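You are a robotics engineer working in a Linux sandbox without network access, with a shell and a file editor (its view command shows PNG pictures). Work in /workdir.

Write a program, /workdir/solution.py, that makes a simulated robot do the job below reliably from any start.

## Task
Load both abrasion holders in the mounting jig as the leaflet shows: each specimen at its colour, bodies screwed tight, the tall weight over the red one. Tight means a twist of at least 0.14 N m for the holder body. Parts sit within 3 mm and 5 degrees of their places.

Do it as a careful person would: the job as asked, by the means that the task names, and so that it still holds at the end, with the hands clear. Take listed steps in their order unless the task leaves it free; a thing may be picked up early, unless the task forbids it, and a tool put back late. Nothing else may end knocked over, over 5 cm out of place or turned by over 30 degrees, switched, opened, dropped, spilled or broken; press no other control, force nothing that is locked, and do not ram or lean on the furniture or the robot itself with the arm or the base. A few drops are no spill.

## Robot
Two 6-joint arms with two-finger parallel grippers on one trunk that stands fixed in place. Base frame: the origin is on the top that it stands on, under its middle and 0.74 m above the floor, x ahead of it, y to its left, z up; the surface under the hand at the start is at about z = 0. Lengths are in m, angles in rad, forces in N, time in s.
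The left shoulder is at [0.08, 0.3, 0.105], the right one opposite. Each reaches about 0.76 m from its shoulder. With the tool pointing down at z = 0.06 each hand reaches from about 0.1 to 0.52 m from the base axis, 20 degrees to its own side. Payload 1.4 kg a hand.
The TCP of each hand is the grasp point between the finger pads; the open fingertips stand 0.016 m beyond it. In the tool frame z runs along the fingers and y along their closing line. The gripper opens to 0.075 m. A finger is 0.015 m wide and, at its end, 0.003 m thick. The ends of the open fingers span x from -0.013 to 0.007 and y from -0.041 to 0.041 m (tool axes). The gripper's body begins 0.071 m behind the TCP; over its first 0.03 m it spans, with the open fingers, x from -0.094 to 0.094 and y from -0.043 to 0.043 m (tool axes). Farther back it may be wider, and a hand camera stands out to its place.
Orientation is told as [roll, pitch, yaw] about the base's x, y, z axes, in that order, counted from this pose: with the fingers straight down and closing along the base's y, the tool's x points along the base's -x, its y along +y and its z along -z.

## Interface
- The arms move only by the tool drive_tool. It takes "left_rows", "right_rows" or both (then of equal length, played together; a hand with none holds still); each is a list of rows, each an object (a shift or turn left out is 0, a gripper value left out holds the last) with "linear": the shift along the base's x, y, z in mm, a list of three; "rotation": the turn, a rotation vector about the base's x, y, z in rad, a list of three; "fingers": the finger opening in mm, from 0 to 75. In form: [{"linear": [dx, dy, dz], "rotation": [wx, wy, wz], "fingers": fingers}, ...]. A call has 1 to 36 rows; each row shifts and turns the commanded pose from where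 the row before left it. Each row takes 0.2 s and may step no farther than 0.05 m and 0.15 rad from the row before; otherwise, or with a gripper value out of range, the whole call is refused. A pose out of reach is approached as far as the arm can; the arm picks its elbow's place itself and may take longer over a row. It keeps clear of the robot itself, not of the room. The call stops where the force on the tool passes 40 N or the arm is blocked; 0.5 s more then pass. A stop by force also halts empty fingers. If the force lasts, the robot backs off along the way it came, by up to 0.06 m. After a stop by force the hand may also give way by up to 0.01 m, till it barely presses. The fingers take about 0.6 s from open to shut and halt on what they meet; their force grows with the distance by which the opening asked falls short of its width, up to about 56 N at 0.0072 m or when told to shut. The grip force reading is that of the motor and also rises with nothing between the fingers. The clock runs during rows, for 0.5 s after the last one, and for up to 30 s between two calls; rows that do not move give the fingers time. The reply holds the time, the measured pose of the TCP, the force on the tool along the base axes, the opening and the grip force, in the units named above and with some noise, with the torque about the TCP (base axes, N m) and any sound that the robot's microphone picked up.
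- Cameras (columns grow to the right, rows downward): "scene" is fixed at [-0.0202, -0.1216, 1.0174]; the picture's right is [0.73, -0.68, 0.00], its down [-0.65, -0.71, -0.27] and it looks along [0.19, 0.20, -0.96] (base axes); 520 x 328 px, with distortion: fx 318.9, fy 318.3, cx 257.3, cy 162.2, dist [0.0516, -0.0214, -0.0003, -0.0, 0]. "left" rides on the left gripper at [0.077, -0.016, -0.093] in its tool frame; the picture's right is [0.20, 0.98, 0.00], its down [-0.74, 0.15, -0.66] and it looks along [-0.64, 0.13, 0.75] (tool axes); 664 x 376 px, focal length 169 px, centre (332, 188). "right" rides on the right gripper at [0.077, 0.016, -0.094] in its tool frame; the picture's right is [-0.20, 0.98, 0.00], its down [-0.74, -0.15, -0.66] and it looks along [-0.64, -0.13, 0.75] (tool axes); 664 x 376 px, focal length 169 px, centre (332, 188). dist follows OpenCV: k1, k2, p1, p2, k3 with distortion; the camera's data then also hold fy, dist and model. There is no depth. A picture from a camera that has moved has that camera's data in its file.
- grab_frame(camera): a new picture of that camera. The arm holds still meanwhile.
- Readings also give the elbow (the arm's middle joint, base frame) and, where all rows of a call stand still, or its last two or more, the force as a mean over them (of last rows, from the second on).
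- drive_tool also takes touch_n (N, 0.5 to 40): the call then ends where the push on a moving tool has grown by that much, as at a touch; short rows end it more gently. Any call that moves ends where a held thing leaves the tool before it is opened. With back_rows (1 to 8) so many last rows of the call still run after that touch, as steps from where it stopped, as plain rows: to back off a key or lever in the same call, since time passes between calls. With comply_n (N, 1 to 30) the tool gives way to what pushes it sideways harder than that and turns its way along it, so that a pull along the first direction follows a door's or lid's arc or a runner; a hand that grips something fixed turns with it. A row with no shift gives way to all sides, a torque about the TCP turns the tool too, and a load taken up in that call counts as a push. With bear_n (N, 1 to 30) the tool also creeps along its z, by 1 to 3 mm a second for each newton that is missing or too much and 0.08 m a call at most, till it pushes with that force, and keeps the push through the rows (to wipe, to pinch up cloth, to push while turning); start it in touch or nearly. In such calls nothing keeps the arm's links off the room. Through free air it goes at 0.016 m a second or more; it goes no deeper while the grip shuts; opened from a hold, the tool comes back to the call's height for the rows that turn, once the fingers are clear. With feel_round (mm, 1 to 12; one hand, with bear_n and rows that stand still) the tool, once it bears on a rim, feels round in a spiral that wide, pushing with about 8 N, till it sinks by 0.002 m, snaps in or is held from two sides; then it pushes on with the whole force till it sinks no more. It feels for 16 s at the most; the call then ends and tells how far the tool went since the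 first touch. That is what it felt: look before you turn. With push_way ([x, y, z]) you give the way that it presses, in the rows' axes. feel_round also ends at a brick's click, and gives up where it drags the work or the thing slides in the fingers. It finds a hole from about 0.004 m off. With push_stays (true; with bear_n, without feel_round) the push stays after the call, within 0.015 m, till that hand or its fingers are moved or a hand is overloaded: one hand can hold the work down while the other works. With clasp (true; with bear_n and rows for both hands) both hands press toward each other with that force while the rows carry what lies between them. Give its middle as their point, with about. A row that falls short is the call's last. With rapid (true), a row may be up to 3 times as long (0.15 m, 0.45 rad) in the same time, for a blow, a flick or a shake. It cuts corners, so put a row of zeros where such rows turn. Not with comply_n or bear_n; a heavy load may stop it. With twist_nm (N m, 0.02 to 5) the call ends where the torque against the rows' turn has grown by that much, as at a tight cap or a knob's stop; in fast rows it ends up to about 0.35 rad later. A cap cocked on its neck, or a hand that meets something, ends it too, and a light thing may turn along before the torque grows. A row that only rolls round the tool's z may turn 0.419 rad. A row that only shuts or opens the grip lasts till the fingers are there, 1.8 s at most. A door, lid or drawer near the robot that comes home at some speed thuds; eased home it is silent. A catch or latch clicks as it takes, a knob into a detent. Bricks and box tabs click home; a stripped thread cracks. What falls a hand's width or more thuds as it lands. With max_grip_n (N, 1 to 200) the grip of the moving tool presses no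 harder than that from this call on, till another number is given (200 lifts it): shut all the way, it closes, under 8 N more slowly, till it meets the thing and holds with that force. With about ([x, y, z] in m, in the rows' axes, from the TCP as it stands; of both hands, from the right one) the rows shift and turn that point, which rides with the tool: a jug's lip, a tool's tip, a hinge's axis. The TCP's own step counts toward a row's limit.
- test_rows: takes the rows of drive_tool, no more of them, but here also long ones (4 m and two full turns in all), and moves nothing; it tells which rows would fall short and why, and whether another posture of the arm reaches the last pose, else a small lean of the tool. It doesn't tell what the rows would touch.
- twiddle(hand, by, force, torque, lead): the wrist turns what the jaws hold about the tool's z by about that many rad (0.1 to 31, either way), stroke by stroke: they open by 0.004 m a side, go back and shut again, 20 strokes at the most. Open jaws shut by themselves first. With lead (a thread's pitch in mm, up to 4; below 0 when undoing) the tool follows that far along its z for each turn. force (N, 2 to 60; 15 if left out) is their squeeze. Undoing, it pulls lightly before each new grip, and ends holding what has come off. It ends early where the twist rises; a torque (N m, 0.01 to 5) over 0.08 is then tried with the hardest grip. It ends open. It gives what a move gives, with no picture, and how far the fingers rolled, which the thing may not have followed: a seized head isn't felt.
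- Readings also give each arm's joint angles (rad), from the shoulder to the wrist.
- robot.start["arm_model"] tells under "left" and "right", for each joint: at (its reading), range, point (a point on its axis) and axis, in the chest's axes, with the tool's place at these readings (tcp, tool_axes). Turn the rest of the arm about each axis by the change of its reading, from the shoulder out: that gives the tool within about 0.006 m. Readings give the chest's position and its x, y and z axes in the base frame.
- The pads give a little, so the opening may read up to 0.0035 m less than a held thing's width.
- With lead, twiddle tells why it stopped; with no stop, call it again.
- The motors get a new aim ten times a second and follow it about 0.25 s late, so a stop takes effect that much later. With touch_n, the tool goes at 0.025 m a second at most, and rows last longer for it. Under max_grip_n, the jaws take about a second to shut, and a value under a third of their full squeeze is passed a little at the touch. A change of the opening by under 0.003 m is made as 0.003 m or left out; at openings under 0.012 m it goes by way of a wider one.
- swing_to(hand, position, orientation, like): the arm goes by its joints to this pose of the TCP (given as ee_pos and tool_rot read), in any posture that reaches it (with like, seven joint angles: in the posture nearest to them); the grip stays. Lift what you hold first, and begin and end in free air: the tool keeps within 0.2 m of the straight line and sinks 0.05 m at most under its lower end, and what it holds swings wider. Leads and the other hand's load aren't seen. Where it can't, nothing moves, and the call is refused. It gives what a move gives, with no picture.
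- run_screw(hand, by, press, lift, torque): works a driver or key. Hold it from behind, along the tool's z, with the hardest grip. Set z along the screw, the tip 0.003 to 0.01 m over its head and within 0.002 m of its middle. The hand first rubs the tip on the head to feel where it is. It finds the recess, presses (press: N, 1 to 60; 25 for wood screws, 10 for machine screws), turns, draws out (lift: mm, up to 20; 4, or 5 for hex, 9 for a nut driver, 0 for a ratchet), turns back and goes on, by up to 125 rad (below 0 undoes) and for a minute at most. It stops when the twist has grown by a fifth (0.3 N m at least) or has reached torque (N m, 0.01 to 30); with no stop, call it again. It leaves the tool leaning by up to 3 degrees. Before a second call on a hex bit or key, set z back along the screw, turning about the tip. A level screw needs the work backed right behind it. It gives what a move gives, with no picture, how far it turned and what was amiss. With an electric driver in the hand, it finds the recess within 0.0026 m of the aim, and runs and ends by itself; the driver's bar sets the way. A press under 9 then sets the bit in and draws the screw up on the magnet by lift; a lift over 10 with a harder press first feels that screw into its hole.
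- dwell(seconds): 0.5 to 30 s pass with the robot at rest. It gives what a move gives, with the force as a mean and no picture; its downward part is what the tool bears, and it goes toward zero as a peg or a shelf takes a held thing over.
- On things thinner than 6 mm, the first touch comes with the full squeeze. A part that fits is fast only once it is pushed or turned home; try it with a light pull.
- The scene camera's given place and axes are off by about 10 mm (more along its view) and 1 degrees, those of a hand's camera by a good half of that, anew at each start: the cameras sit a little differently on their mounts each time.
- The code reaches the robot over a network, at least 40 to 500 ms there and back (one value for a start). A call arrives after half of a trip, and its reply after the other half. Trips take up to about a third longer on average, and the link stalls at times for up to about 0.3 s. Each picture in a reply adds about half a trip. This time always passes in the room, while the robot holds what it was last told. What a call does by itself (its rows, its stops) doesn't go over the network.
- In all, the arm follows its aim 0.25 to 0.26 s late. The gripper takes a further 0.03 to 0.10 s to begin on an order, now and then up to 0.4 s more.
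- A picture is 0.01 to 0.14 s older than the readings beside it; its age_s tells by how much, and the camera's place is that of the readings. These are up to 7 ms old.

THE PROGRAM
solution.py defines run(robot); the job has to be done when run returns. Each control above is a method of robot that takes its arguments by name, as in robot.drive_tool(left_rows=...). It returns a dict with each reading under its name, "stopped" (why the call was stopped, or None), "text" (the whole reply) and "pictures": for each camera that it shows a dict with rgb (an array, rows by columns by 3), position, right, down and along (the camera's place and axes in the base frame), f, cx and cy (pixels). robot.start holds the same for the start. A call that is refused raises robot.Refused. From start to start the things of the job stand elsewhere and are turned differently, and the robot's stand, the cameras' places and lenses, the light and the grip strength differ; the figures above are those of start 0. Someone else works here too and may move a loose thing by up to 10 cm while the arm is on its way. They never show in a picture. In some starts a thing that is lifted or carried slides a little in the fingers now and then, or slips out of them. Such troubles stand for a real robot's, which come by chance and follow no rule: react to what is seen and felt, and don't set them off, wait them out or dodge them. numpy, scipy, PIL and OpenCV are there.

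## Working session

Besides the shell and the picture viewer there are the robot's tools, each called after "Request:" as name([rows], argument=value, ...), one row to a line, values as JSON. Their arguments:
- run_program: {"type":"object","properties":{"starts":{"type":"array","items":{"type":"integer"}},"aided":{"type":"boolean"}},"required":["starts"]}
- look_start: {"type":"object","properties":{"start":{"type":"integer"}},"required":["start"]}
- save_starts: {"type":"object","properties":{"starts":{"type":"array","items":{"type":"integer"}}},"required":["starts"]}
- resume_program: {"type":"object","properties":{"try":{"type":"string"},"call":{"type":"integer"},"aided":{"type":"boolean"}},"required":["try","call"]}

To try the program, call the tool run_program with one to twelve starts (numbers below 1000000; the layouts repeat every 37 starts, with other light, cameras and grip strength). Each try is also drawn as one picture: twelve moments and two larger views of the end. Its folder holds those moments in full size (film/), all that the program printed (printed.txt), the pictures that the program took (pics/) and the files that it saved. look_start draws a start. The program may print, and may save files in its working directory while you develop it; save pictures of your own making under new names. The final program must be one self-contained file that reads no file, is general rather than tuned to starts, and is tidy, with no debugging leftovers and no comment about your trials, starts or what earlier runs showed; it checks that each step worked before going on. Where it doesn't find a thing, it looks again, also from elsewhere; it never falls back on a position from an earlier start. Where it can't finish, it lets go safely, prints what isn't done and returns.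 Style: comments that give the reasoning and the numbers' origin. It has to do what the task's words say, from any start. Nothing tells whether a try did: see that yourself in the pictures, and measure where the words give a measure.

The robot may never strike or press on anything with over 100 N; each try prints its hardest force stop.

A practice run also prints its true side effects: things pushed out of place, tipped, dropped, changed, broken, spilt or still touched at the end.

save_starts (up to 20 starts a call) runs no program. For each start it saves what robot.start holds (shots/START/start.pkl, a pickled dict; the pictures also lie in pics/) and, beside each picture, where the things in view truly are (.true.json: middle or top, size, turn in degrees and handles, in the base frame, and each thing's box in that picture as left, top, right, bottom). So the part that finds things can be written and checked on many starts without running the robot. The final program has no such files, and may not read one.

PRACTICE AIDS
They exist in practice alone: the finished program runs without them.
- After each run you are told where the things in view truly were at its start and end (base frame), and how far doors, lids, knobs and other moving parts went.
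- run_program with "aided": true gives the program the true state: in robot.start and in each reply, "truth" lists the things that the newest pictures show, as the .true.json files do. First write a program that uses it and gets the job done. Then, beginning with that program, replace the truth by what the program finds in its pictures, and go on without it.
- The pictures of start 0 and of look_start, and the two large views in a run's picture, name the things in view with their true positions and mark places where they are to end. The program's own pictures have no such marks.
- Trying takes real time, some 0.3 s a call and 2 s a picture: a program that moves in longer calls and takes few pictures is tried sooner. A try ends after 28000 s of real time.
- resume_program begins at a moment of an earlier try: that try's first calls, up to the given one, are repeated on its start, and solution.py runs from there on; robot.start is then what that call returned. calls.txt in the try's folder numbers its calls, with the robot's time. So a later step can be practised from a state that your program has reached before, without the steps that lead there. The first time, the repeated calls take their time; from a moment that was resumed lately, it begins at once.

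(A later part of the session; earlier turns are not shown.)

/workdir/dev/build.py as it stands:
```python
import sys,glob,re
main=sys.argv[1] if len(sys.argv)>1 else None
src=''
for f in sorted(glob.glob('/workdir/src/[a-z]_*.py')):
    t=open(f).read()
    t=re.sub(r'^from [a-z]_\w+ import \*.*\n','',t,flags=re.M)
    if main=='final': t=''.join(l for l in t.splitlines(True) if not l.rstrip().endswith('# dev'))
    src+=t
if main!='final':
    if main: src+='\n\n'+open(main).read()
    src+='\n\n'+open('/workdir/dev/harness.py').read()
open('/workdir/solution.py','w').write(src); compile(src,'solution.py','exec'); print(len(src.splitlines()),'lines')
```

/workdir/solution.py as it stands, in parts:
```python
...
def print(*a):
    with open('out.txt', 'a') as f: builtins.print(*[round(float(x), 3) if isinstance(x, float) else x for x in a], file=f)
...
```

```bash
cd /workdir; sed -n 1,350p src/g_job.py
```

```text
from f_plan import *  # dev


# ---------------------------------------------------------------------------- looking about

# Bearing, radius, height and tilt of the first pictures. The hand stays drawn in, which is safe
# before anything is known, and the different openings show the camera where the fingers are.
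SURVEY = ((1.1, 0.2, 0.23, 0.3), (0.45, 0.2, 0.23, 0.3), (-0.15, 0.2, 0.23, 0.3), (-0.65, 0.2, 0.23, 0.3),
          (-1.1, 0.2, 0.23, 0.3), (-1.1, 0.17, 0.16, 0), (-0.35, 0.17, 0.16, 0), (0.5, 0.17, 0.16, 0))
SURVEY_OPENINGS = (75, 50, 25, 25, 50, 25, 25, 75)


class Lookout:
    """Moves the arms about, one at a time, and keeps the scene up to date."""

    def __init__(self, robot):
        self.belief = Belief()
        self.arms = [Arm(robot, name, self.belief) for name in ("left", "right")]
        self.scene = Scene(self.belief, self.arms)
        self.planner = Planner(self.scene, self.arms)

    def travel(self, arm, goal, opening=None):
        for other in self.arms:
            if other is not arm:
                self.park(other)
        load = arm.held.shape.corners[::3] @ arm.held.R.T + arm.held.p if arm.held else None
        path = self.planner.route(arm, goal, max(arm.posture.opening, opening or 0), load)
        arm.parked = False
        arm.move(path, rest=4, fingers=opening)

    def park(self, arm):
        if not arm.parked:
            arm.move(self.planner.route(arm, self.planner.hub(arm, PARKED), arm.posture.opening))
            arm.parked = True

    def lift(self, arm, rise):
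        """Raise the hand straight up, or by the shoulder where the wrist's range doesn't allow that."""
        tool = arm.frame()
        try:
            path = arm.line(tool.p + rise * UP, tool.R)
        except Trouble:
            path = [arm.dip(arm.posture.q, -rise)]
        arm.move(path, pace=0.5, rest=3)

    def look(self, arm, *things):
        """Take a picture, place the camera by jig and board, and tell which of the things it shows."""
        view = arm.look()
        for plate in (self.scene.jig, self.scene.board):
            if plate.parent:
                self.scene.locate(view, plate)
        return view, [self.scene.locate(view, thing) for thing in things]

    def wake(self, arm):
        """Lift the hand straight over the spindles that it may straddle, then draw it in."""
        p, R, _, _ = arm.chain.forward(arm.posture.q)
        away = p - arm.chain.foot
        bearing = np.arctan2(away[1], away[0])
        for tilt in (0.3, 0.45, 0.15, 0.6, 0):
            leaning = turn(about_z(bearing) @ [0, -tilt, 0]) @ R
            if arm.chain.room(arm.chain.inverse(np.r_[p[:2], 0.18], leaning, arm.posture.q)[0]) > 0.05:
                break
        arm.move(arm.line(np.r_[p[:2], 0.18], leaning))
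        arm.synchronise()
        arm.move([self.planner.hub(arm, bearing * np.sign(arm.chain.foot[1])), self.planner.hub(arm, PARKED)])
        arm.parked = True

    def sweep(self, arm, turned):
        views = []
        for (bearing, *rest), opening in zip(SURVEY, SURVEY_OPENINGS):
            arm.move([self.planner.hub(arm, bearing + turned, *rest)], rest=4, fingers=opening * MM)
            views.append(arm.look())
            for finger in views[-1].hand[:2]:
                fit = views[-1].fit(finger)
                if fit.quality > 0.4:       # right fits give 0.5 to 0.8
                    views[-1].accept(fit)
        arm.move([self.planner.hub(arm, PARKED)])
        return views

    def calibrate(self, views):
        """Learn an arm's errors from the jig, outward from the picture that shows it best."""
        first = self.scene.find_plate(self.scene.jig, views)
        for view in sorted(views, key=lambda view: np.abs(view.posture.q - first.posture.q).sum()) if first else ():
            self.scene.recall(view)
        return bool(first)

    def survey(self):
        scene, views, known = self.scene, {arm: [] for arm in self.arms}, {}
        for arm in self.arms:
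            self.wake(arm)
        for turned in (0, 0.25, -0.2):
            for arm in self.arms:
                views[arm] += self.sweep(arm, turned)
                known[arm] = known.get(arm) or self.calibrate(views[arm])
            sure = [view for arm in self.arms if known[arm] for view in views[arm]]
            if sure and scene.find_plate(scene.board, sure):
                break
        else:
            raise Trouble("the jig and the specimens' board aren't found")
        scene.stock_board()
        scene.find_leaflet(sure)
        # Now the hands may reach out. Close pictures of the jig tell how the stretched arms sag.
        for arm in self.arms:
            for count, q in enumerate(self.planner.viewpoints(arm, scene.jig.frame().p)[:6]):
                if count < 2 or not known[arm]:
                    self.travel(arm, q, 0.075)
                    views[arm].append(self.look(arm)[0] if known[arm] else arm.look())
                    known[arm] = known[arm] or self.calibrate(views[arm])
            if not known[arm]:
                raise Trouble(f"the {arm.name} camera doesn't find the jig")
        every = [view for arm in self.arms for view in views[arm]]
        for view in every:
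            scene.recall(view)
        scene.find_leaflet(every)
        scene.find_parts(every)
        for arm in self.arms:
            self.belief.reset(arm.drift, arm.DRIFT)

    def seek(self, part, seats=()):
        """Look for a missing part: first round the place where it was, then everywhere."""
        arms = sorted(self.arms, key=lambda arm: np.linalg.norm(part.last_place - arm.chain.foot))
        over = part.last_place + (part.shape.corners[:, 2].max() + 0.06) * UP      # clear of it, even on a ring
        stops, views = [self.planner.close_ups(arm, over) + self.planner.viewpoints(arm, part.last_place) for arm in arms], []
        # Right finds mostly rate over 0.9 and wrong ones under 0.65; what lies between has to wait.
        for first, last, detour, enough in ((0, 4, 0.12, 0.8), (4, 8, 0.25, 0.7), (8, None, 0.4, 0.6)):
            for arm, postures in zip(arms, stops):
                for q in postures[first:last]:
                    self.travel(arm, q, 0.075)
                    views.append(self.look(arm)[0])
                    self.scene.forget_gone(views[-1])
                self.scene.find_parts(views)
                if part.rack and not part.parent:
                    self.scene.find_fallen(part, views, seats, detour, enough)
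                if part.parent:
                    return
        raise Lost(f"the {part.kind} isn't found")


# ---------------------------------------------------------------------------- the job

# Where each kind belongs, in mm over the pocket's floor: the height of its underside when it is
# home, when it meets what guides it, and when it may be let go; and how well (mm) it is aimed.
Seat = namedtuple("Seat", "home rim release aim")
SEATS = {
    "ring": Seat(0, 5, 2.5, 0.7),
    "specimen": Seat(2, 16, 22.5, 0.5),
    "foam": Seat(4, 16, 22, 0.5),
    "insert": Seat(6.5, 16, 9.5, 0.5),
    "body": Seat(11.4, 16, 13, 0.5),
    "spindle": Seat(35, 56.4, 39, 0.6),
    "low weight": Seat(89, 130, 92, 0.8),
    "tall weight": Seat(89, 130, 92, 0.8),
}
POCKETS = np.array([[-55, 8, 12], [55, 8, 12]]) * MM
FINGERTIPS = np.array([[6.5, 0, 16], [-6, 0, 16]]) * MM     # the corners of their ends, in the tool
SIDES = ("left", "right")
DISCS = ("specimen", "foam")
SLENDER = ("spindle", "low weight", "tall weight")      # fitted by the spindle's thin shaft
STANDING = ("ring", "insert", "body", "low weight", "tall weight")     # can be set down on the table
# Where to aim (mm off the axis) after each miss; the holes are about 1 mm wider than the parts.
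SECOND_AIMS = ((0, 0), (0, 0), (1.2, 0), (-1.2, 0), (0, 1.2), (0, -1.2))
# The shoulder's pushes (rad) beyond its friction: the last one makes about 7 N at mid reach.
PUSHES = (0.006, 0.016, 0.028)
# The twist (N m, as read) that tells the thread's end. Friction reads as about 0.1, so this is
# well over the 0.14 that is asked for. The thread is two turns long.
TIGHT = 0.5


class Job(Lookout):
    """Builds the two holders, part by part."""

    def __init__(self, robot):
        super().__init__(robot)
        self.stacks = [[], []]      # what has been put at each of the jig's two stations
        self.turned = [0.0, 0.0]    # how far each body has been screwed on

    # ------------------------------------------------------------------------ places

    def guide(self, kind, station):
        """What sets the axis along which a part of that kind goes to its place.

        Ring and body have 0.5 mm of play round the pocket's axis, less than a picture of them is
        off. The spindle leans in its bore, so a weight has to follow it.
        """
        return self.stacks[station][5] if "weight" in kind else self.scene.jig

    def seat(self, kind, station, height):
        """The point on that axis at a height in mm over the pocket's floor."""
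        jig, guide = self.scene.jig.frame(), self.guide(kind, station).frame()
        floor = jig.p + jig.R @ POCKETS[station]
        foot = guide.p if "weight" in kind else floor
        return foot + guide.R[:, 2] * (floor[2] + height * MM - foot[2])

    def height(self, part, station):
        """How high (mm) the part is over its station's floor."""
        return (part.frame().p - self.seat("ring", station, 0))[2] / MM

    def off_axis(self, part, station):
        """How far (mm) the part is from its station's axis."""
        return np.linalg.norm(part.frame().p - self.seat(part.kind, station, self.height(part, station))) / MM

    def lies_flat(self, part):
        """Whether it is a disc that has fallen lower than the pedestals, so that its rim isn't free."""
        return part.kind in DISCS and part.frame().p[2] < 0.017

    def in_hand(self, arm):
        tool, own = arm.frame(), arm.held.frame()
        return (own.p - tool.p) @ tool.R, tool.R.T @ own.R

    # ------------------------------------------------------------------------ choosing

    def delivery(self, arm, kind, grips, station):
        seat = SEATS[kind]
        low = seat.release - 2
        return self.planner.stances(arm, kind, grips, self.seat(kind, station, low), self.scene.jig.frame().R,
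                                    (seat.rim + 18 - low) * MM, HOLDS[kind].narrow * MM, [self.scene.jig, *self.stacks[station]])

    def free_spots(self, arm, kind, grips):
        """Places on the table where a part could be set down, with the stances there."""
        spots = self.scene.bare[np.linalg.norm(self.scene.bare - [0.4, 0, 0], axis=1) < 0.3]
        spots = spots[self.scene.gaps(spots + 0.005 * UP) > 0.055]
        hold = HOLDS[kind]
        costs = [self.planner.stances(arm, kind, grips, spot, np.eye(3), hold.lift * MM, hold.wide * MM, []) for spot in spots]
        return spots, np.reshape(costs, (len(spots), len(grips[0]), len(spins(kind))))

    def gripping(self, part, grip, spin, rise=0.0):
        """The tool's pose for taking the part. A slight lean is left for the pads to straighten."""
        frame = part.frame()
        R = (about_z(yaw_of(frame.R)) if frame.R[2, 2] > np.cos(0.1) else frame.R) @ spin
        return tool_pose(grip, frame.p + (frame.R - R) @ UP * HOLDS[part.kind].tips * MM + rise * UP, R)

    def choose(self, part, station):
        """The arm, grip and spin for taking the part, and where to set it down if no grip suits both ends."""
        kind, hold = part.kind, HOLDS[part.kind]
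        grips = grips_for("pinch", TILTS[np.abs(TILTS) < 0.2]) if self.lies_flat(part) else grips_for(kind)
        handled = [part, *(self.stacks[station] if self.off_axis(part, station) < 10 else ())]
        pose = self.gripping(part, (np.zeros(3), np.eye(3)), np.eye(3))
        take = np.array([self.planner.stances(arm, kind, grips, *pose, hold.lift * MM, hold.wide * MM, handled, 0)
                         for arm in self.arms])
        take[:, len(TILTS):] += 1.5     # a grip over a ring's corners turns it if it is a little low
        give = np.array([self.delivery(arm, kind, grips, station).min(1) for arm in self.arms])
        onward, leeway = give[None], np.full(take.shape, 0.008)
        for limit in (4, np.inf):
            if limit > 4 and kind in STANDING:
                (spots, left), (_, right) = (self.free_spots(arm, kind, grips) for arm in self.arms)
                there = np.stack([left, right], 1).min(3)
                onward = np.vstack([onward, there + (there + give).min((1, 2), keepdims=True) + 1.5])
            while (total := take + onward.min(0)[..., None]).min() < limit:
                a, g, k = best = np.unravel_index(total.argmin(), total.shape)
                arm, grip, way = self.arms[a], (grips[0][g], grips[1][g]), onward[:, a, g].argmin()
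                if self.planner.has_leeway(arm, *self.gripping(part, grip, spins(kind)[k]), leeway[best]):
                    print("  choose", kind, station, arm.name, total.min(), "take", take[best], "tilt", TILTS[g % len(TILTS)], g // len(TILTS), leeway[best], spots[way - 1] if way else None)  # dev
                    return arm, grip, spins(kind)[k], spots[way - 1] if way else None
                # Where it is tight at the robot's body, less leeway is the last resort.
                take[best] += 3 if leeway[best] > 0.002 else np.inf
                leeway[best] = 0.002
        if part in self.scene.loose:
            part.forget()       # seen from afar, its place may be 15 mm off, so it is looked at anew
        raise Trouble(f"no arm can take the {kind} to its place")

    # ------------------------------------------------------------------------ taking and letting go

    def holds(self, arm, kind):
        return abs(arm.posture.opening / MM - HOLDS[kind].width) < 4.5

    def watch(self, arm, *others):
        """Make sure that the part is still held, and tell whether a new picture shows it."""
        if not self.holds(arm, arm.held.kind):
            raise Trouble(f"the {arm.held.kind} has slipped out of the fingers")
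        return self.look(arm, arm.held, *others)[1][0]

    def pick(self, arm, part, grip, spin):
        hold, planned, flat = HOLDS[part.kind], part.frame().p, self.lies_flat(part)

        def pose(rise):
            return self.gripping(part, grip, spin, rise)

        def confirm():
            view, (seen,) = self.look(arm, part)
            if part in self.scene.loose and seen is False:
                part.forget()
            gone = self.scene.forget_gone(view)
            if not part.parent or gone or np.linalg.norm(part.frame().p - planned) > 0.012:
                raise Trouble("things don't lie as they did")
            return seen

        # The first look is from over the tallest loose part, in case one has been moved here.
        hover = arm.solve(*pose(hold.lift * MM))
        self.travel(arm, arm.dip(hover, min(hold.tips + hold.lift - 70, 0) * MM), hold.wide * MM)
        sightings = [confirm()]
        for rise in (hold.lift * MM, 0.012):
            arm.move(arm.line(*pose(rise)), pace=0.5, rest=3)
            sightings.append(confirm())
        if not any(sightings):
            part.forget()
            raise Trouble(f"the {part.kind} isn't where it was")
        part.rack = part.parent, part.p
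        arm.move(arm.line(*pose(0.002)), pace=0.4, rest=3)
        for _ in range(2):
            settled = arm.settle(*pose(0), part.frame().p + UP * hold.tips * MM, (0.0012, 0.0014, 0.03, 0.06))
            confirm()
            if settled:
                break
        if flat:    # 4 mm more than the fingertips have to go, so that they rest on the ground
            arm.press(0.009, 0)
            arm.relax()
        if part.kind not in DISCS:
            arm.fingers(0, 7)       # under 8 N the jaws shut slowly, so they don't strike the part
        arm.fingers(0, (HOLDS["pinch"] if flat else hold).force)
        print("   gripped", part.kind, arm.posture.opening, arm.reply[arm.name + "_finger_force"])  # dev
        if not self.holds(arm, part.kind):
            raise Trouble(f"the fingers didn't close on the {part.kind}")
        part.hand_over(arm, [0.001, 0.0003, 0.001, 0.008, 0.02, 0.04 * (part.kind == "ring")])
        # Closing has brought the gripped place to the middle between the fingers.
        part.p[1] -= (part.p + part.R @ UP * (hold.tips + 4) * MM)[1]
        arm.held, arm.posture = part, arm.posture._replace(payload=hold.mass)
        self.lift(arm, hold.lift * MM)
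        self.watch(arm)

    def let_go(self, arm, opening, relax=True):
        arm.held, arm.posture = None, arm.posture._replace(payload=0.0)
        if relax:
            arm.relax()
        arm.fingers(opening)

    def set_down(self, arm, spot=None):
        """Stand the held part on the table: at that spot, or wherever it is easiest."""
        part, hold = arm.held, HOLDS[arm.held.kind]
        spots, costs = self.free_spots(arm, part.kind, tuple(g[None] for g in self.in_hand(arm)))
        costs = costs[:, 0] + (0 if spot is None else 50 * np.linalg.norm(spots - spot, axis=1, keepdims=True))
        if not np.isfinite(costs).any():
            raise Trouble(f"there is no place to set the {part.kind} down")
        s, k = np.unravel_index(costs.argmin(), costs.shape)
        spot, R = spots[s], spins(part.kind)[k]
        self.travel(arm, arm.solve(*tool_pose(self.in_hand(arm), spot + hold.lift * MM * UP, R)))
        self.watch(arm)
        arm.move(arm.line(*tool_pose(self.in_hand(arm), spot + 0.007 * UP, R)), pace=0.4, rest=3)
        for push in PUSHES[:2]:
            arm.press(part.frame().p[2] + 0.002, push)
        frame = part.frame()
        self.let_go(arm, hold.wide * MM)
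        part.put(self.belief, frame.p * [1, 1, 0], about_z(yaw_of(frame.R)), lying(0.002, 0.1 * (part.kind == "ring")))
        self.lift(arm, hold.lift * MM)

    def fetch(self, part, station):
        for _ in range(3):
            arm, grip, spin, spot = self.choose(part, station)
            self.pick(arm, part, grip, spin)
            if spot is None:
                return
            self.set_down(arm, spot)
```

```bash
cd /workdir; sed -n 351,700p src/g_job.py; cat dev/harness.py; cat tmp/m1.py
```

```text
        raise Trouble(f"the {part.kind} can't be taken so that it fits")

    # ------------------------------------------------------------------------ fitting

    def place(self, arm, station):
        """Bring the held part to its seat, let it go there, and see that it has stayed."""
        part, stack = arm.held, self.stacks[station]
        cost = self.delivery(arm, part.kind, tuple(g[None] for g in self.in_hand(arm)), station)[0]
        if np.isinf(cost.min()):
            raise Trouble(f"the {part.kind} can't be brought to its place as it is held")

        def pose(height, aside=0.0, twist=0.0):
            R = self.scene.jig.frame().R @ spins(part.kind)[cost.argmin()] @ about_z(twist)
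            return tool_pose(self.in_hand(arm), self.seat(part.kind, station, height) + aside, R)

        self.travel(arm, arm.solve(*pose(SEATS[part.kind].rim + 18)))
        self.watch(arm, *stack[5:])
        if part.kind in DISCS:
            # The fingers don't fit into the ring, and touching its rim would push them aside:
            # the disc is dropped in with the fingertips 4.5 mm over the rim.
            p, R = self.in_hand(arm)
            height = SEATS[part.kind].rim + 4.5 - ((FINGERTIPS - p) @ R)[:, 2].min() / MM
            self.line_up(arm, station, lambda: pose(height), height, 0)
        else:
            self.insert(arm, station, pose)
        if not self.holds(arm, part.kind):
            raise Trouble(f"the {part.kind} has slipped out of the fingers")
        self.let_go(arm, HOLDS[part.kind].narrow * MM, part.kind not in DISCS)
        self.assume_seated(part, station)
        self.lift(arm, 0.01 if part.kind == "spindle" else 0.02)
        # Little shows of what lies in the ring: the insert has been felt home, and the discs will be.
        if part.kind not in (*DISCS, "insert") and not self.look(arm, part)[1][0]:
            stack.pop().forget()
            raise Trouble(f"the {part.kind} isn't seen in its place")
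        print("    placed", part.kind, self.height(part, station), self.off_axis(part, station))  # dev

    def line_up(self, arm, station, pose, height, gap):
        """Look and correct in turn, until the held part is at that pose, or a dip by gap over it."""
        kind, sightings = arm.held.kind, []
        arm.move([arm.dip(arm.solve(*pose(), arm.posture.q), -gap - 0.001)], pace=0.4, rest=3)
        within = (SEATS[kind].aim * MM, 0.003 if gap else 0.002, 0.025, 0.025 if kind == "ring" else 0.2)
        for _ in range(4):
            sightings.append(self.watch(arm))
            if arm.settle(*pose(), self.seat(kind, station, height), within, gap):
                break
        # The spindle's thin, mirroring shaft isn't always made out, but the pads keep it straight.
        if not any(sightings) and kind != "spindle":
            raise Trouble(f"the {kind} isn't seen between the fingers")

    def insert(self, arm, station, pose):
        """Lower the held part until it is felt to be home; if it meets a rim, aim anew."""
        part, seat = arm.held, SEATS[arm.held.kind]
        inside = max(seat.release, seat.rim - 4)

        def height():
            return self.height(part, station)

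        def descend(goal):
            for push in PUSHES:
                if height() > goal:
                    arm.press((height() - goal + 1.5) * MM, push)
            report("dipped")  # dev

        def wring():
            """Press with 5 to 9 N and twist: a close fit binds except at some angles."""
            twists = np.array([0, 0.6, 0, -0.6, 0] if part.kind == "ring" else [0, 0.5, 1, 0.5, 0, -0.5, -1]) * 0.26
            path = arm.solve(*pose(max(height() - 12, seat.home - 7), aside, twists), arm.posture.q)
            arm.move(path, pace=0.35, rest=3, free=False)
            report("wrung")  # dev

        def grope():
            """Drag it over the rim in a spiral, 2 mm wider with each turn, until it drops in."""
            spiral = np.tile(ring_of(1, 0, 10), (3, 1)) * np.linspace(0.8, 6.5, 30)[:, None] * MM
            for q in arm.sidesteps(part.frame().p, spiral):
                if height() > inside:
                    arm.move([np.where([1, 0, 0, 1, 0, 0], q, arm.posture.q)], pace=0.1, rest=1, free=False)
                    report("groped")  # dev

        def guided():
            return self.off_axis(part, station) < 8

        def report(label):  # dev
            print("   ", label, part.kind, height(), (part.frame().p - self.seat(part.kind, station, height()))[:2] / MM, part.frame().R[:2, 2], arm.reply[arm.name + "_wrist_force"])  # dev

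        for aim in SECOND_AIMS:
            aside = about_z(yaw_of(arm.frame().R)) @ [*aim, 0] * MM
            self.line_up(arm, station, lambda: pose(seat.rim - 1, aside), seat.rim - 1, 0.008)
            descend(inside)
            if height() > inside and part.kind not in SLENDER:
                wring()
            elif height() > inside and any(aim):
                grope()
                aside = part.frame().p - self.seat(part.kind, station, height())
            if height() < inside:
                break
            # It stands on the rim, which tells its height better than the pictures did, and it
            # may have been pushed about between the fingers.
            self.belief.loosen(part.entries, [0.001, 0, 0.001, 0, 0.01, 0])
            own, under = part.frame(), self.guide(part.kind, station).frame()
            J = (np.r_[UP, np.cross(own.p, UP)] @ (own.J - under.J))[None]
            self.belief.measure(J, [np.clip(seat.rim - height(), -3, 3) * MM], 0.001)
            report("blocked")  # dev
        else:
            raise Trouble(f"the {part.kind} doesn't go into its place")
        if height() > seat.release + 4 and guided():
            arm.move(arm.line(*pose(seat.release - 2, aside)), pace=0.25, rest=3, free=False)
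            descend(seat.release)
        for _ in range(2):
            if height() > seat.release and guided():
                wring()
        if height() > seat.release + 1 or not guided():
            for back in (height() + 2, seat.rim + 10):
                arm.move(arm.line(*pose(back, aside)), pace=0.25, free=False)
            raise Trouble(f"the {part.kind} doesn't go home")

    def assume_seated(self, part, station):
        guide = self.guide(part.kind, station)
        under = guide.frame()
        sigma = lying(0.001, 0.04) if part.kind == "ring" else [0.0006, 0.0006, 0.001, 0.005, 0.005, 0]
        part.put(guide, (self.seat(part.kind, station, SEATS[part.kind].home) - under.p) @ under.R, np.eye(3), sigma)
        self.stacks[station].append(part)

    def tamp(self, disc, station):
        """Feel whether the disc lies flat in the ring; if it hangs on the rim, rake it off."""
        top = SEATS[disc.kind].home + disc.shape.corners[:, 2].max() / MM
        grips = grips_for("tamp", (0, 0.12, 0.24))      # leaning more, a corner of the tips would feel beside the axis
        costs = np.array([self.planner.stances(arm, "tamp", grips, self.seat(disc.kind, station, top), np.eye(3), 0.025, 0.046,
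                                               [self.scene.jig, *self.stacks[station]]) + 0.7 * arm.parked for arm in self.arms])
        if np.isinf(costs.min()):
            raise Trouble("no arm can reach into the ring")

        def pose(height):
            return tool_pose((grips[0][g], grips[1][g]), self.seat(disc.kind, station, height), spins("tamp")[k])

        def tips():
            tool = arm.frame()
            return (tool.p + FINGERTIPS @ tool.R.T - self.seat(disc.kind, station, 0))[:, 2].min() / MM

        for _ in range(6):
            a, g, k = np.unravel_index(costs.argmin(), costs.shape)
            arm = self.arms[a]
            self.travel(arm, arm.solve(*pose(32)), 0.046)
            view, _ = self.look(arm)
            # The ring shows the specimen's colour, until the foam covers that.
            shown = self.scene.share(view, self.scene.colours[self.scene.jig][station], self.seat(disc.kind, station, 14), 0.009)
            print("    shown", shown, g, k)  # dev
            truth(disc.colour + " " + disc.kind if disc.kind == "specimen" else "foam")  # dev
            if shown is None:
                raise Trouble("the ring's bore isn't in view")
            if (shown > 0.5) != (disc.kind == "specimen"):
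                self.stacks[station].pop().forget()
                raise Trouble(f"the {disc.kind} isn't in the ring")
            arm.fingers(0, HOLDS["tamp"].force)
            arm.settle(*pose(22), self.seat(disc.kind, station, 22), (0.002, 0.003, 0.05, 0.3))
            arm.move(arm.line(*pose(top + 5)), pace=0.3, rest=2, free=False)
            # A disc that hangs on the rim stands at least 5 mm higher in the middle.
            for push in PUSHES[:2]:
                if tips() > top + 3:
                    arm.press((tips() - top + 1) * MM, push)
            print("    tamped", disc.kind, tips(), np.linalg.norm((arm.frame().p + arm.frame().R[:, 2] * 0.016 - self.seat(disc.kind, station, 0))[:2]) / MM)  # dev
            if tips() < top + 3:
                return self.lift(arm, 0.028)
            # Its low edge is caught in the ring's lip. A fingertip that slides lightly over its high
            # edge, 19 mm from the axis, rocks it free; as that edge isn't known, the heading changes.
            arm.move(arm.line(*pose(27)), pace=0.4, rest=1, free=False)
            arm.fingers(0.027)
            arm.settle(*pose(26), self.seat(disc.kind, station, 26), (0.001, 0.003, 0.05, 0.3))
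            arm.press((tips() - 12) * MM, 0)
            for opening in (0.034, 0.04, 0.03, 0.02):
                arm.fingers(opening)
            self.lift(arm, 0.02)
            costs += 2 * (spins("tamp")[:, :, 0] @ spins("tamp")[k, :, 0]) ** 8
        raise Trouble(f"the {disc.kind} doesn't lie flat")

    def stroke(self, station):
        """The arm, its grip on the body's skirt, and the yaws between which it can turn it farthest."""
        yaws = np.arange(0, 4 * np.pi, np.pi / 24)
        at, best = self.stacks[station][-1].frame().p, (-np.inf,)
        for arm in self.arms:
            for tilt in TILTS[(TILTS >= 0) & (TILTS < 0.5)]:
                grip = grip_for("skirt", tilt)
                q, room = arm.reach(*tool_pose(grip, at, about_z(yaws)))
                above = arm.reach(*tool_pose(grip, at + HOLDS["skirt"].lift * MM * UP, about_z(yaws)))[1]
                able = (np.minimum(room, above) > 0.08) & (q[:, 2] > 0.5)
                able &= self.planner.clearance(arm, q, HOLDS["skirt"].wide * MM, [self.scene.jig, *self.stacks[station]]) > 0.005
                ends = np.flatnonzero(np.diff(np.r_[0, able, 0])).reshape(-1, 2) - [0, 1]
                for low, high in yaws[ends]:
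                    length = min(high - low, 3.3)
                    worth = length - 3 * tilt - 0.5 * arm.parked - sum(p.arm is arm for p in self.planner.shunned)
                    if length > 0.6 and worth > best[0]:
                        best = worth, arm, grip, (low + high + length) / 2, (low + high - length) / 2
        if len(best) == 1:
            raise Trouble("no arm has room to turn the body")
        print("   stroke", best[1].name, best[0], best[3] - best[4])  # dev
        return best[1:]

    def screw(self, body, station):
        """Turn the body by its skirt, stroke by stroke, until the thread's end stops it."""
        skirt = HOLDS["skirt"]
        arm, grip, first, last = self.stroke(station)

        def pose(yaw, rise=0.0):
            return tool_pose(grip, body.frame().p + rise * UP, about_z(yaw))

        def arc(start, end, rise=0.0):
            return arm.solve(*pose(np.linspace(start, end, int(abs(end - start) / 0.1) + 2)[1:], rise))

        self.travel(arm, arm.solve(*pose(first, skirt.lift * MM)), skirt.wide * MM)
        self.look(arm, body)
        arm.move(arm.line(*pose(first, 0.002)), pace=0.4, rest=3)
        twists, step, limit = [], 0.3, self.turned[station] + 6 * np.pi
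        while True:
            arm.settle(*pose(first), body.frame().p, (0.0015, 0.002, 0.03, 0.1))
            arm.fingers(0, skirt.force)
            if not self.holds(arm, "skirt"):
                raise Trouble("the fingers didn't close on the body's skirt")
            yaw = first + wrap(yaw_of(arm.frame().R @ grip[1]) - first)
            while yaw - step > last - 0.1 and max(twists, default=0) < TIGHT:
                # Aiming 3 mm low keeps the threads in touch. The twist begins to rise 30 degrees
                # before the end; from then on small steps keep it under 1 N m.
                arm.move(arc(yaw, yaw - step, -0.003), rest=0, free=False)
                yaw -= step
                self.turned[station] += step
                twists.append(arm.reply[arm.name + "_ft_torque"][2])
                step = 0.04 if twists[-1] > np.median(twists[:20]) + 0.08 else 0.12 if self.turned[station] > 11.5 else 0.3
            tight = max(twists, default=0) >= TIGHT
            early = tight and self.turned[station] < 3 * np.pi
            if early:       # cocked on its thread: back off, so that it can drop straight
                arm.move(arc(yaw, first), rest=1, free=False)
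                self.turned[station] -= first - yaw
            self.let_go(arm, skirt.wide * MM)
            self.belief.loosen(body.entries, [0.0003, 0.0003, 0.001, 0, 0, 0])
            self.look(arm, body)
            print("    turned", self.turned[station], self.height(body, station), np.round(twists[-12:], 2))  # dev
            if early or self.turned[station] > limit:
                raise Trouble("the body binds before the thread's end" if early else "the body doesn't get tight")
            if tight:
                break
            arm.move(arc(yaw, first), rest=3)
        self.lift(arm, 0.03)

    # ------------------------------------------------------------------------ the steps

    def recover(self, station):
        """After a mishap: let go of what isn't held well, and get the hand into free air."""
        for arm in self.arms:
            if not arm.parked:
                self.planner.shunned.append(arm.posture)
                if arm.held and self.holds(arm, arm.held.kind):
                    arm.relax()
                else:
                    if arm.held and arm.held.kind in DISCS and self.off_axis(arm.held, station) < 30:
                        self.assume_seated(arm.held, station)       # tamping it will tell
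                    elif arm.held:
                        arm.held.forget()
                    self.let_go(arm, arm.posture.opening + 0.012 * (arm.posture.opening > 0.005))
                try:
                    self.lift(arm, 0.035)
                except Trouble:     # right at the robot's body, the joints' lead may point into it
                    p, R, _, _ = arm.chain.forward(arm.aim)
                    arm.drive([arm.chain.inverse(p + 0.035 * UP, R, arm.aim)[0]])
                arm.synchronise()

    def regain(self, part, station):
        """Find a lost part again. One that has fallen home into its seat is left there."""
        seat = SEATS[part.kind]
        self.seek(part, [] if part.kind in DISCS else [self.seat(part.kind, station, seat.home)])
        if (self.off_axis(part, station) < 2.5 and self.height(part, station) < seat.release + 1
                and part.frame().R[2, 2] > np.cos(0.12)):
            self.assume_seated(part, station)

    def load(self, part, station):
        """One step of the leaflet at one station, tried anew from wherever a mishap leaves it."""
        self.planner.shunned, failures = [], 0
        while True:
            try:
                if failures:
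                    self.recover(station)
                if failures % 3 == 2 and part.parent in self.arms and part.kind in STANDING:
                    self.set_down(part.parent)
                if not part.parent:
                    self.regain(part, station)
                for missing in self.scene.loose:
                    if not missing.parent and part.parent not in self.arms:
                        self.seek(missing)
                if part not in self.stacks[station]:
                    if part.parent not in self.arms:
                        self.fetch(part, station)
                    self.place(part.parent, station)
                if part.kind in DISCS:
                    self.tamp(part, station)
                elif part.kind == "body":
                    self.screw(part, station)
                return
            except Trouble as trouble:
                failures += 1
                print(f"{part.kind}: {trouble}")
                if failures == 8 or isinstance(trouble, Lost):
                    raise

    def steps(self):
        """The leaflet's steps in their order, each for both stations."""
        scene = self.scene
        for kind in ("ring", "specimen", "foam", "insert", "body", "spindle", "weight"):
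            if kind == "specimen":
                parts = [disc for c in scene.colours[scene.jig] for disc in scene.specimens if disc.colour == c]
            elif kind == "weight":
                parts = [scene.loose[LOOSE.index("tall weight" if c == "red" else "low weight")] for c in scene.colours[scene.jig]]
            else:
                # The part that lies farther to the left goes to the left station.
                parts = [p for p in (*scene.loose, *scene.foams, *scene.spindles) if p.kind == kind]
                parts.sort(key=lambda part: -(part.frame().p if part.parent else part.last_place)[1])
            yield from zip(parts, (0, 1))

    def finish(self):
        """Put down whatever is still held, and draw both hands back from the work."""
        for arm in self.arms:
            try:
                if arm.held:
                    self.set_down(arm)
                self.park(arm)
            except Trouble as trouble:
                print(f"The {arm.name} hand isn't clear: {trouble}")


def run(robot):
    job, left = Job(robot), ["all steps"]
    try:
        job.survey()
        steps = list(job.steps())
        for done, step in enumerate(steps):
            left = [f"{SIDES[station]} {part.kind}" for part, station in steps[done:]]
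            job.load(*step)
        print("Both holders are loaded.")
    except Trouble as trouble:
        print(f"Giving up: {trouble}. Not done: {', '.join(left)}.")
    job.finish()
_run = run
LOG, OFFSET, LIVE = [], 0, None
import builtins
np.set_printoptions(precision=3, suppress=True, linewidth=200)
def print(*a):
    with open('out.txt', 'a') as f: builtins.print(*[round(float(x), 3) if isinstance(x, float) else x for x in a], file=f)
def _pk():
    import pickle, sys, types
    m = types.ModuleType(__name__); m.__dict__.update(globals()); sys.modules.setdefault(__name__, m)
    for k, v in globals().items():
        if isinstance(v, type): setattr(sys.modules[__name__], k, v)
    return pickle
def checkpoint(job, label=''):
    pickle = _pk()
    class P(pickle.Pickler):
        def persistent_id(self, o):
            if o is LIVE: return 'robot'
            if isinstance(o, Shape): return ('shape', [k for k, v in SHAPES.items() if v is o][0])
            if isinstance(o, dict) and ('pictures' in o or 'stopped' in o): return ('reply', {k: v for k, v in o.items() if k not in ('pictures', 'truth')}.items().__iter__().__reduce__()[1][0])
            if isinstance(o, View): return 'none'
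    n = len(LOG) + OFFSET
    P(open('ck_%d.pkl' % n, 'wb')).dump(job); print('== ck', n, label)
def restore(run, n):
    global OFFSET
    pickle = _pk(); OFFSET = n
    class U(pickle.Unpickler):
        def find_class(self, m, k): return globals()[k] if k in globals() and not m.startswith(('numpy', 'scipy', 'builtins')) else super().find_class(m, k)
        def persistent_load(self, p): return LIVE if p == 'robot' else None if p == 'none' else SHAPES[p[1]] if p[0] == 'shape' else dict(p[1])
    job = U(open('/workdir/runs/%s/ck_%d.pkl' % (run, n), 'rb')).load()
    for t in job.scene.things() + job.scene.loose:
        if not hasattr(t, 'colour'): t.colour = 'yellow' if t.kind == 'foam' else job.scene.colours[job.scene.board][job.scene.specimens.index(t)] if t.kind == 'specimen' else None
        if not hasattr(t, 'rack'): t.rack = (t.parent, t.p) if t.parent is job.scene.board else None
    for a in job.arms:
        if not hasattr(a, 'roughness'): del a.band; a.roughness = np.ones(6); a.droop *= 0
    return job
def truth(*names):
    for n, k, r in LOG[::-1]:
        if n == 'grab_frame':
            for t in r.get('truth') or []:
                if any(a in t['name'] for a in names): print('      TRUE', t['name'], {k: v for k, v in t.items() if k not in ('name', 'box', 'size', 'handles', 'boxes')})
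            return
def run(robot):
    import pickle, time, traceback
    global LIVE
    log = LOG
    def slim(r):
        r = dict(r)
        if r.get('pictures'):
            r['pictures'] = {c: {**P, 'rgb': cv2.imencode('.png', P['rgb'])[1]} for c, P in r['pictures'].items()}
        return r
    class Logged:
        start, Refused = robot.start, robot.Refused
        def __getattr__(self, name):
            def call(**k):
                try:
                    r = getattr(robot, name)(**k)
                except robot.Refused as e:
                    log.append((name, k, str(e))); raise
                log.append((name, k, slim(r))); return r
            return call
    t0 = time.time(); LIVE = Logged()
    try:
        _run(LIVE)
    except BaseException:
        print(traceback.format_exc()); builtins.print(traceback.format_exc()[-200:])
    pickle.dump((slim(robot.start), log), open('log.pkl', 'wb'))
    builtins.print('calls', len(log), 'pictures', sum(n == 'grab_frame' for n, _, _ in log), 'real %.0fs cpu %.0fs' % (time.time() - t0, time.process_time()))
VERBOSE=True
def run(robot):
    job=Job(robot); job.survey()
    print([ (p.kind,p.parent and p.frame().p) for p in job.scene.loose])
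    try:
        for part,s in job.steps():
            checkpoint(job,(part.kind,s)); job.load(part,s); truth(part.kind.split()[0])
        builtins.print('DONE')
    except Trouble as t:
        builtins.print('GAVE UP',part.kind,s,t)
    checkpoint(job,'end')
    job.finish()
```

```bash
cd /workdir; python dev/build.py final; python -m pyflakes solution.py 2>&1 | head; cat > dev/lint.py <<'EOF'
import ast,sys,collections
src=open('/workdir/solution.py').read(); tree=ast.parse(src)
for f in ast.walk(tree):
    if isinstance(f,ast.FunctionDef):
        st=collections.Counter(); ld=collections.Counter()
        for n in ast.walk(f):
            if isinstance(n,ast.Name): (st if isinstance(n.ctx,ast.Store) else ld)[n.id]+=1
        for a in f.args.args: st[a.arg]+=1
        un=[k for k in st if not ld[k] and k not in('_','self')]
        if un: print('unused in',f.name,un)
names=collections.Counter(n.id for n in ast.walk(tree) if isinstance(n,ast.Name) and isinstance(n.ctx,ast.Load))
names.update(n.attr for n in ast.walk(tree) if isinstance(n,ast.Attribute) and isinstance(n.ctx,ast.Load))
for n in ast.walk(tree):
    if isinstance(n,(ast.FunctionDef,ast.ClassDef)) and not names[n.name] and not n.name.startswith('__'): print('never used',n.name)
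    if isinstance(n,ast.Attribute) and isinstance(n.ctx,ast.Store) and not names[n.attr]: print('attr never read',n.attr)
for n in tree.body:
    if isinstance(n,ast.Assign):
        for t in ast.walk(n):
            if isinstance(t,ast.Name) and isinstance(t.ctx,ast.Store) and not names[t.id]: print('global unused',t.id)
lim=int(sys.argv[1]) if len(sys.argv)>1 else 120
L=[(i+1,len(l)) for i,l in enumerate(src.splitlines()) if len(l)>lim]
print(len(L),'lines >',lim,L)
EOF
python dev/lint.py; grep -n "print(\|truth\|VERBOSE\|dev\b" solution.py
```

```text
2098 lines
python3.13: No module named pyflakes
unused in frame ['posture']
unused in odd_places ['plain']
never used run
22 lines > 120 [(663, 123), (728, 126), (839, 125), (908, 122), (923, 131), (941, 137), (984, 124), (1020, 130), (1308, 131), (1347, 123), (1360, 132), (1374, 124), (1419, 124), (1547, 126), (1640, 129), (1647, 127), (1893, 127), (1894, 129), (1911, 129), (1948, 129), (1987, 123), (2069, 131)]
2058:                print(f"{part.kind}: {trouble}")
2084:                print(f"The {arm.name} hand isn't clear: {trouble}")
2095:        print("Both holders are loaded.")
2097:        print(f"Giving up: {trouble}. Not done: {', '.join(left)}.")
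```

```bash
cd /workdir; cat dev/stats.py | head -40; cat dev/sum.sh; cat tmp/slip.py; cat dev/resume.sh; ls runs/054_start53 | head -30; head -c 1500 runs/054_start53/calls.txt
```

```text
"""stats.py run...: real slips (hand height, the part's true pose afterwards) and things moved by someone"""
import sys,pickle,numpy as np,os
for run in sys.argv[1:]:
    f='/workdir/runs/%s/log.pkl'%run
    if not os.path.exists(f): continue
    st,log=pickle.load(open(f,'rb'))
    grip={'left':None,'right':None}; seen=[]; hands=[]; out=[]; watch=None
    for t in st.get('truth') or []: seen.append((t['name'],np.array(t['centre']),0))
    for i,(n,k,r) in enumerate(log):
        if not isinstance(r,dict): continue
        if n=='drive_tool':
            for a in grip:
                if a+'_rows' not in k: continue
                w=r[a+'_gripper_width']; p=np.array(r[a+'_ee_pos']); fg=k[a+'_rows'][0].get('fingers')
                if p[2]<0.13: hands.append((i,p))
                if fg is not None: grip[a]=(i,p,w,r['clock']) if fg==0 and w>0.008 else None
                elif grip[a] and (w<grip[a][2]-0.005 or 'left the tool' in (r['stopped'] or '')):
                    g=grip[a]; out.append('  SLIP call %d (+%d, %.1fs) w=%.0f rise %.0f side %.0f rows %d %s'%(i+1,i-g[0],r['clock']-g[3],g[2]*1000,(p-g[1])[2]*1000,np.linalg.norm((p-g[1])[:2])*1000,len(k[a+'_rows']),(r['stopped'] or '')[:18])); grip[a]=None; watch=(i,p)
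        for t in r.get('truth') or []:
            c=np.array(t['centre'])
            if not any(m==t['name'] and np.linalg.norm(c-d)<0.012 for m,d,_ in seen):
                near=min([np.linalg.norm((p-c)[:2]) for j,p in hands[-12:]],default=9)
                if watch and i-watch[0]<14 and near<0.1: out.append('     after %d %s %s tilt %s'%(i+1,t['name'],c,t.get('tilt')))
                elif near>0.03 and c[2]<0.06 and sum(m==t['name'] for m,_,_ in seen)>=(2 if 'holder' in t['name'] or 'foam' in t['name'] else 1): out.append('  MOVED %d %s %s tilt %s'%(i+1,t['name'],c,t.get('tilt')))
                seen.append((t['name'],c,i))
    print(run,len(log)); print('\n'.join(out[:14])) if out else 0
for d in "$@"; do echo -n "$(basename $d): "; for k in ring insert body spindle "low weight" "tall weight"; do echo -n "$k b$(grep -c "blocked $k" $d/out.txt)/w$(grep -c "wrung $k" $d/out.txt)  "; done; echo " groped $(grep -c groped $d/out.txt) WIDE: $(grep WIDE $d/out.txt | awk '{print $3}' | sort | uniq -c | tr -s ' \n' ' ')"; grep -E "^[a-z ]+:" $d/out.txt | cut -c1-150; grep tamped $d/out.txt | awk '{printf "%s ", $3}'; grep shown $d/out.txt | awk '{printf "%.2f ", $2}'; grep gripped $d/out.txt | awk '{printf "%s ", $NF}'; echo; done
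# dev: induced slips.  SLIPS = {(kind, station): 'lift' | 'hover' | share of the way}
SLIPS = {}
def _slip(job, arm):
    print('  ** SLIP', arm.held.kind, arm.held.frame().p)
    arm.drive([arm.aim], rest=2, fingers=arm.posture.opening + 0.008); arm.fingers(0, 20)
_watch, _travel, _load = Job.watch, Job.travel, Job.load
def load_(self, part, station):
    global PENDING; PENDING = [SLIPS.pop((part.kind, station), None), 0]; _load(self, part, station)
def watch_(self, arm, *o):
    PENDING[1] += 1
    if PENDING[0] == ['lift', 'hover', 'line', 0][min(PENDING[1] - 1, 3)]: PENDING[0] = None; _slip(self, arm); arm.look(); truth(arm.held.kind.split()[0])
    return _watch(self, arm, *o)
def travel_(self, arm, goal, opening=None):
    if arm.held and isinstance(PENDING[0], float):
        q = arm.posture.q + PENDING[0] * (goal - arm.posture.q); PENDING[0] = None
        while self.planner.clearance(arm, q, 0.06, load=arm.held.shape.corners[::3] @ arm.held.R.T + arm.held.p) < 0.02: q = arm.dip(q, -0.005)
        _travel(self, arm, q); _slip(self, arm); arm.look(); truth(arm.held.kind.split()[0])
    _travel(self, arm, goal, opening)
PENDING = [None, 0]
Job.load, Job.watch, Job.travel = load_, watch_, travel_
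def drop_at(job, part, place, st=0):
    arm, grip, spin, _ = job.choose(part, st); job.pick(arm, part, grip, spin); place = np.array(place)
    c = job.planner.stances(arm, part.kind, tuple(g[None] for g in job.in_hand(arm)), place, np.eye(3), 0.002, HOLDS[part.kind].wide * MM, [])[0]
    job.travel(arm, arm.solve(*tool_pose(job.in_hand(arm), place, spins(part.kind)[c.argmin()]))); _slip(job, arm); job.recover(st)
ASIDE = {}
_line_up = Job.line_up
def line_up_(self, arm, station, pose, height, gap):
    off = ASIDE.pop((arm.held.kind, station), None)
    if off is None: return _line_up(self, arm, station, pose, height, gap)
    off = np.array([np.cos(off[1]), np.sin(off[1]), 0]) * off[0] * MM; print('  ** ASIDE', off)
    return _line_up(self, arm, station, lambda: (pose()[0] + off, pose()[1]), height, gap)
Job.line_up = line_up_
_tamp = Job.tamp
def tamp_(self, disc, station):
    try: _tamp(self, disc, station)
    except Trouble as t:
        if 'flat' in str(t): raise Lost(str(t))
        raise
Job.tamp = tamp_
# resume.sh run n count 'extra code'
cd /workdir; (cat tmp/slip.py tmp/m3.py; echo "RESUME=('$1',$2,'''$4'''); COUNT=$3") > tmp/m4.py; python dev/build.py tmp/m4.py
calls.txt
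ck_119.pkl
ck_165.pkl
ck_205.pkl
ck_269.pkl
ck_340.pkl
ck_374.pkl
ck_408.pkl
ck_524.pkl
ck_54.pkl
ck_665.pkl
ck_709.pkl
ck_737.pkl
ck_776.pkl
ck_807.pkl
ck_90.pkl
film
film.png
log.pkl
out.txt
pics
printed.txt
solution.py
1 1.8 s drive_tool
2 2.7 s swing_to
3 6.8 s drive_tool
4 8.4 s drive_tool
5 9.3 s swing_to
6 13.3 s drive_tool
7 15.2 s drive_tool
8 15.4 s grab_frame
9 18.2 s drive_tool
10 18.3 s grab_frame
11 21.1 s drive_tool
12 21.3 s grab_frame
13 23.9 s drive_tool
14 24.0 s grab_frame
15 26.4 s drive_tool
16 26.6 s grab_frame
17 28.7 s drive_tool
18 28.9 s grab_frame
19 31.9 s drive_tool
20 32.0 s grab_frame
21 35.2 s drive_tool
22 35.4 s grab_frame
23 37.6 s drive_tool
24 40.1 s drive_tool
25 40.2 s grab_frame
26 43.0 s drive_tool
27 43.2 s grab_frame
28 46.0 s drive_tool
29 46.1 s grab_frame
30 48.7 s drive_tool
31 48.9 s grab_frame
32 51.5 s drive_tool
33 51.6 s grab_frame
34 53.8 s drive_tool
35 54.0 s grab_frame
36 57.0 s drive_tool
37 57.1 s grab_frame
38 60.3 s drive_tool
39 60.5 s grab_frame
40 62.6 s drive_tool
41 64.5 s test_rows
42 71.0 s drive_tool
43 71.1 s grab_frame
44 71.7 s test_rows
45 74.6 s drive_tool
46 74.7 s grab_frame
47 75.4 s test_rows
48 79.3 s drive_tool
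49 79.8 s test_rows
50 84.0 s drive_tool
51 84.2 s grab_frame
52 84.7 s test_rows
53 87.4 s drive_tool
54 87.5 s grab_frame
55 105.2 s test_rows
56 105.4 s test_rows
57 106.0 s test_rows
58 108.8 s drive_tool
59 109.4 s test_rows
60 113.9 s drive_tool
61 114.0 s grab_frame
62 116.9 s drive_tool
63 117.0 s grab_frame
64 119.1 s drive_tool
65 119.3 s grab_frame
66 121.1 s drive_tool
67 122.6 s drive_tool
68 122.7 s grab_frame
69 123.2 s grab_frame
70 126.1 s drive_tool
71 127.5 s drive_tool
72 129.6 s drive_to
```

```bash
cd /workdir; python dev/stats.py $(ls runs | grep -E "^0(23|24|32|40|41|42|53|54)_") 2>&1 | grep -B1 -A2 SLIP | cut -c1-140 | head -90; for n in 663 728 839 908 923 941 984 1020 1308 1347 1360 1374 1419 1547 1640 1647 1893 1894 1911 1948 1987 2069; do sed -n ${n}p solution.py | cut -c1-60; done
```

```text
023_start1 598
  SLIP call 206 (+3, 6.4s) w=34 rise 26 side 243 rows 21 stopped in row 19 
     after 206 foam disc [0.339 0.165 0.017] tilt 0
023_start4 784
--
023_start7 837
  SLIP call 63 (+1, 2.0s) w=49 rise 27 side 3 rows 7 
     after 63 holder ring [0.299 0.228 0.033] tilt 0
     after 65 holder ring [ 0.342 -0.036  0.045] tilt 4
--
024_start17 846
  SLIP call 301 (+1, 2.4s) w=14 rise 30 side 2 rows 7 stopped in row 7 (
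  MOVED 793 holder spindle [ 0.106 -0.164  0.009] tilt 90
024_start18 664
--
040_start26 799
  SLIP call 231 (+1, 2.2s) w=35 rise 23 side 2 rows 5 stopped in row 5 (
  SLIP call 496 (+1, 2.4s) w=23 rise 38 side 1 rows 7 stopped in row 7 (
  SLIP call 529 (+1, 2.3s) w=23 rise 40 side 1 rows 7 stopped in row 6 (
     after 529 holder body [ 0.318 -0.121  0.024] tilt 0
040_start27 825
  SLIP call 560 (+1, 2.1s) w=23 rise 35 side 1 rows 7 stopped in row 6 (
  MOVED 578 holder body [ 0.466 -0.391  0.024] tilt 0
040_start28 740
--
041_start30 842
  SLIP call 104 (+4, 6.3s) w=44 rise 64 side 41 rows 17 stopped in row 5 (
  SLIP call 718 (+1, 2.3s) w=17 rise 35 side 0 rows 7 
041_start31 723
041_start33 809
--
042_start27 741
  SLIP call 632 (+1, 2.1s) w=17 rise 35 side 3 rows 7 
042_start37 1132
042_start38 741
--
054_start53 809
  SLIP call 284 (+4, 6.7s) w=34 rise 119 side 64 rows 33 stopped in row 9 (
     after 284 foam disc [0.413 0.05  0.019] tilt 23
054_start54 723
        profile = sum(sample(self.image, line + k * beside, 
                score = self.agreement(at, self.normals(at, 
        points = points[view.visible(points, [t for t in sel
            poses = best + np.stack(np.meshgrid(*(np.linspac
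        grid = np.stack(np.meshgrid(np.arange(-0.08, 0.76, c
                room = np.minimum(room, thing.shape.distance
            rated = {kind: self.rate(kind, place, np.eye(3),
                if rating > 0.33 and R[2, 2] > 0.75 and (i <
            return np.maximum(np.linalg.norm((middles - plac
            cost[able] = np.where(gap > 0.002, 3 * (1 - gap 
            rows[each.name + "_rows"] = [{"linear": (shift /
        return arm.chain.inverse(arm.chain.foot + heading @ 
        length = (np.abs(first - start).max(1)[:, None] + np
        stops, views = [self.planner.close_ups(arm, over) + 
                                    (seat.rim + 18 - low) * 
        costs = [self.planner.stances(arm, kind, grips, spot
        costs = np.array([self.planner.stances(arm, "tamp", 
                                               [self.scene.j
            shown = self.scene.share(view, self.scene.colour
                able &= self.planner.clearance(arm, q, HOLDS
                step = 0.04 if twists[-1] > np.median(twists
                parts = [scene.loose[LOOSE.index("tall weigh
```

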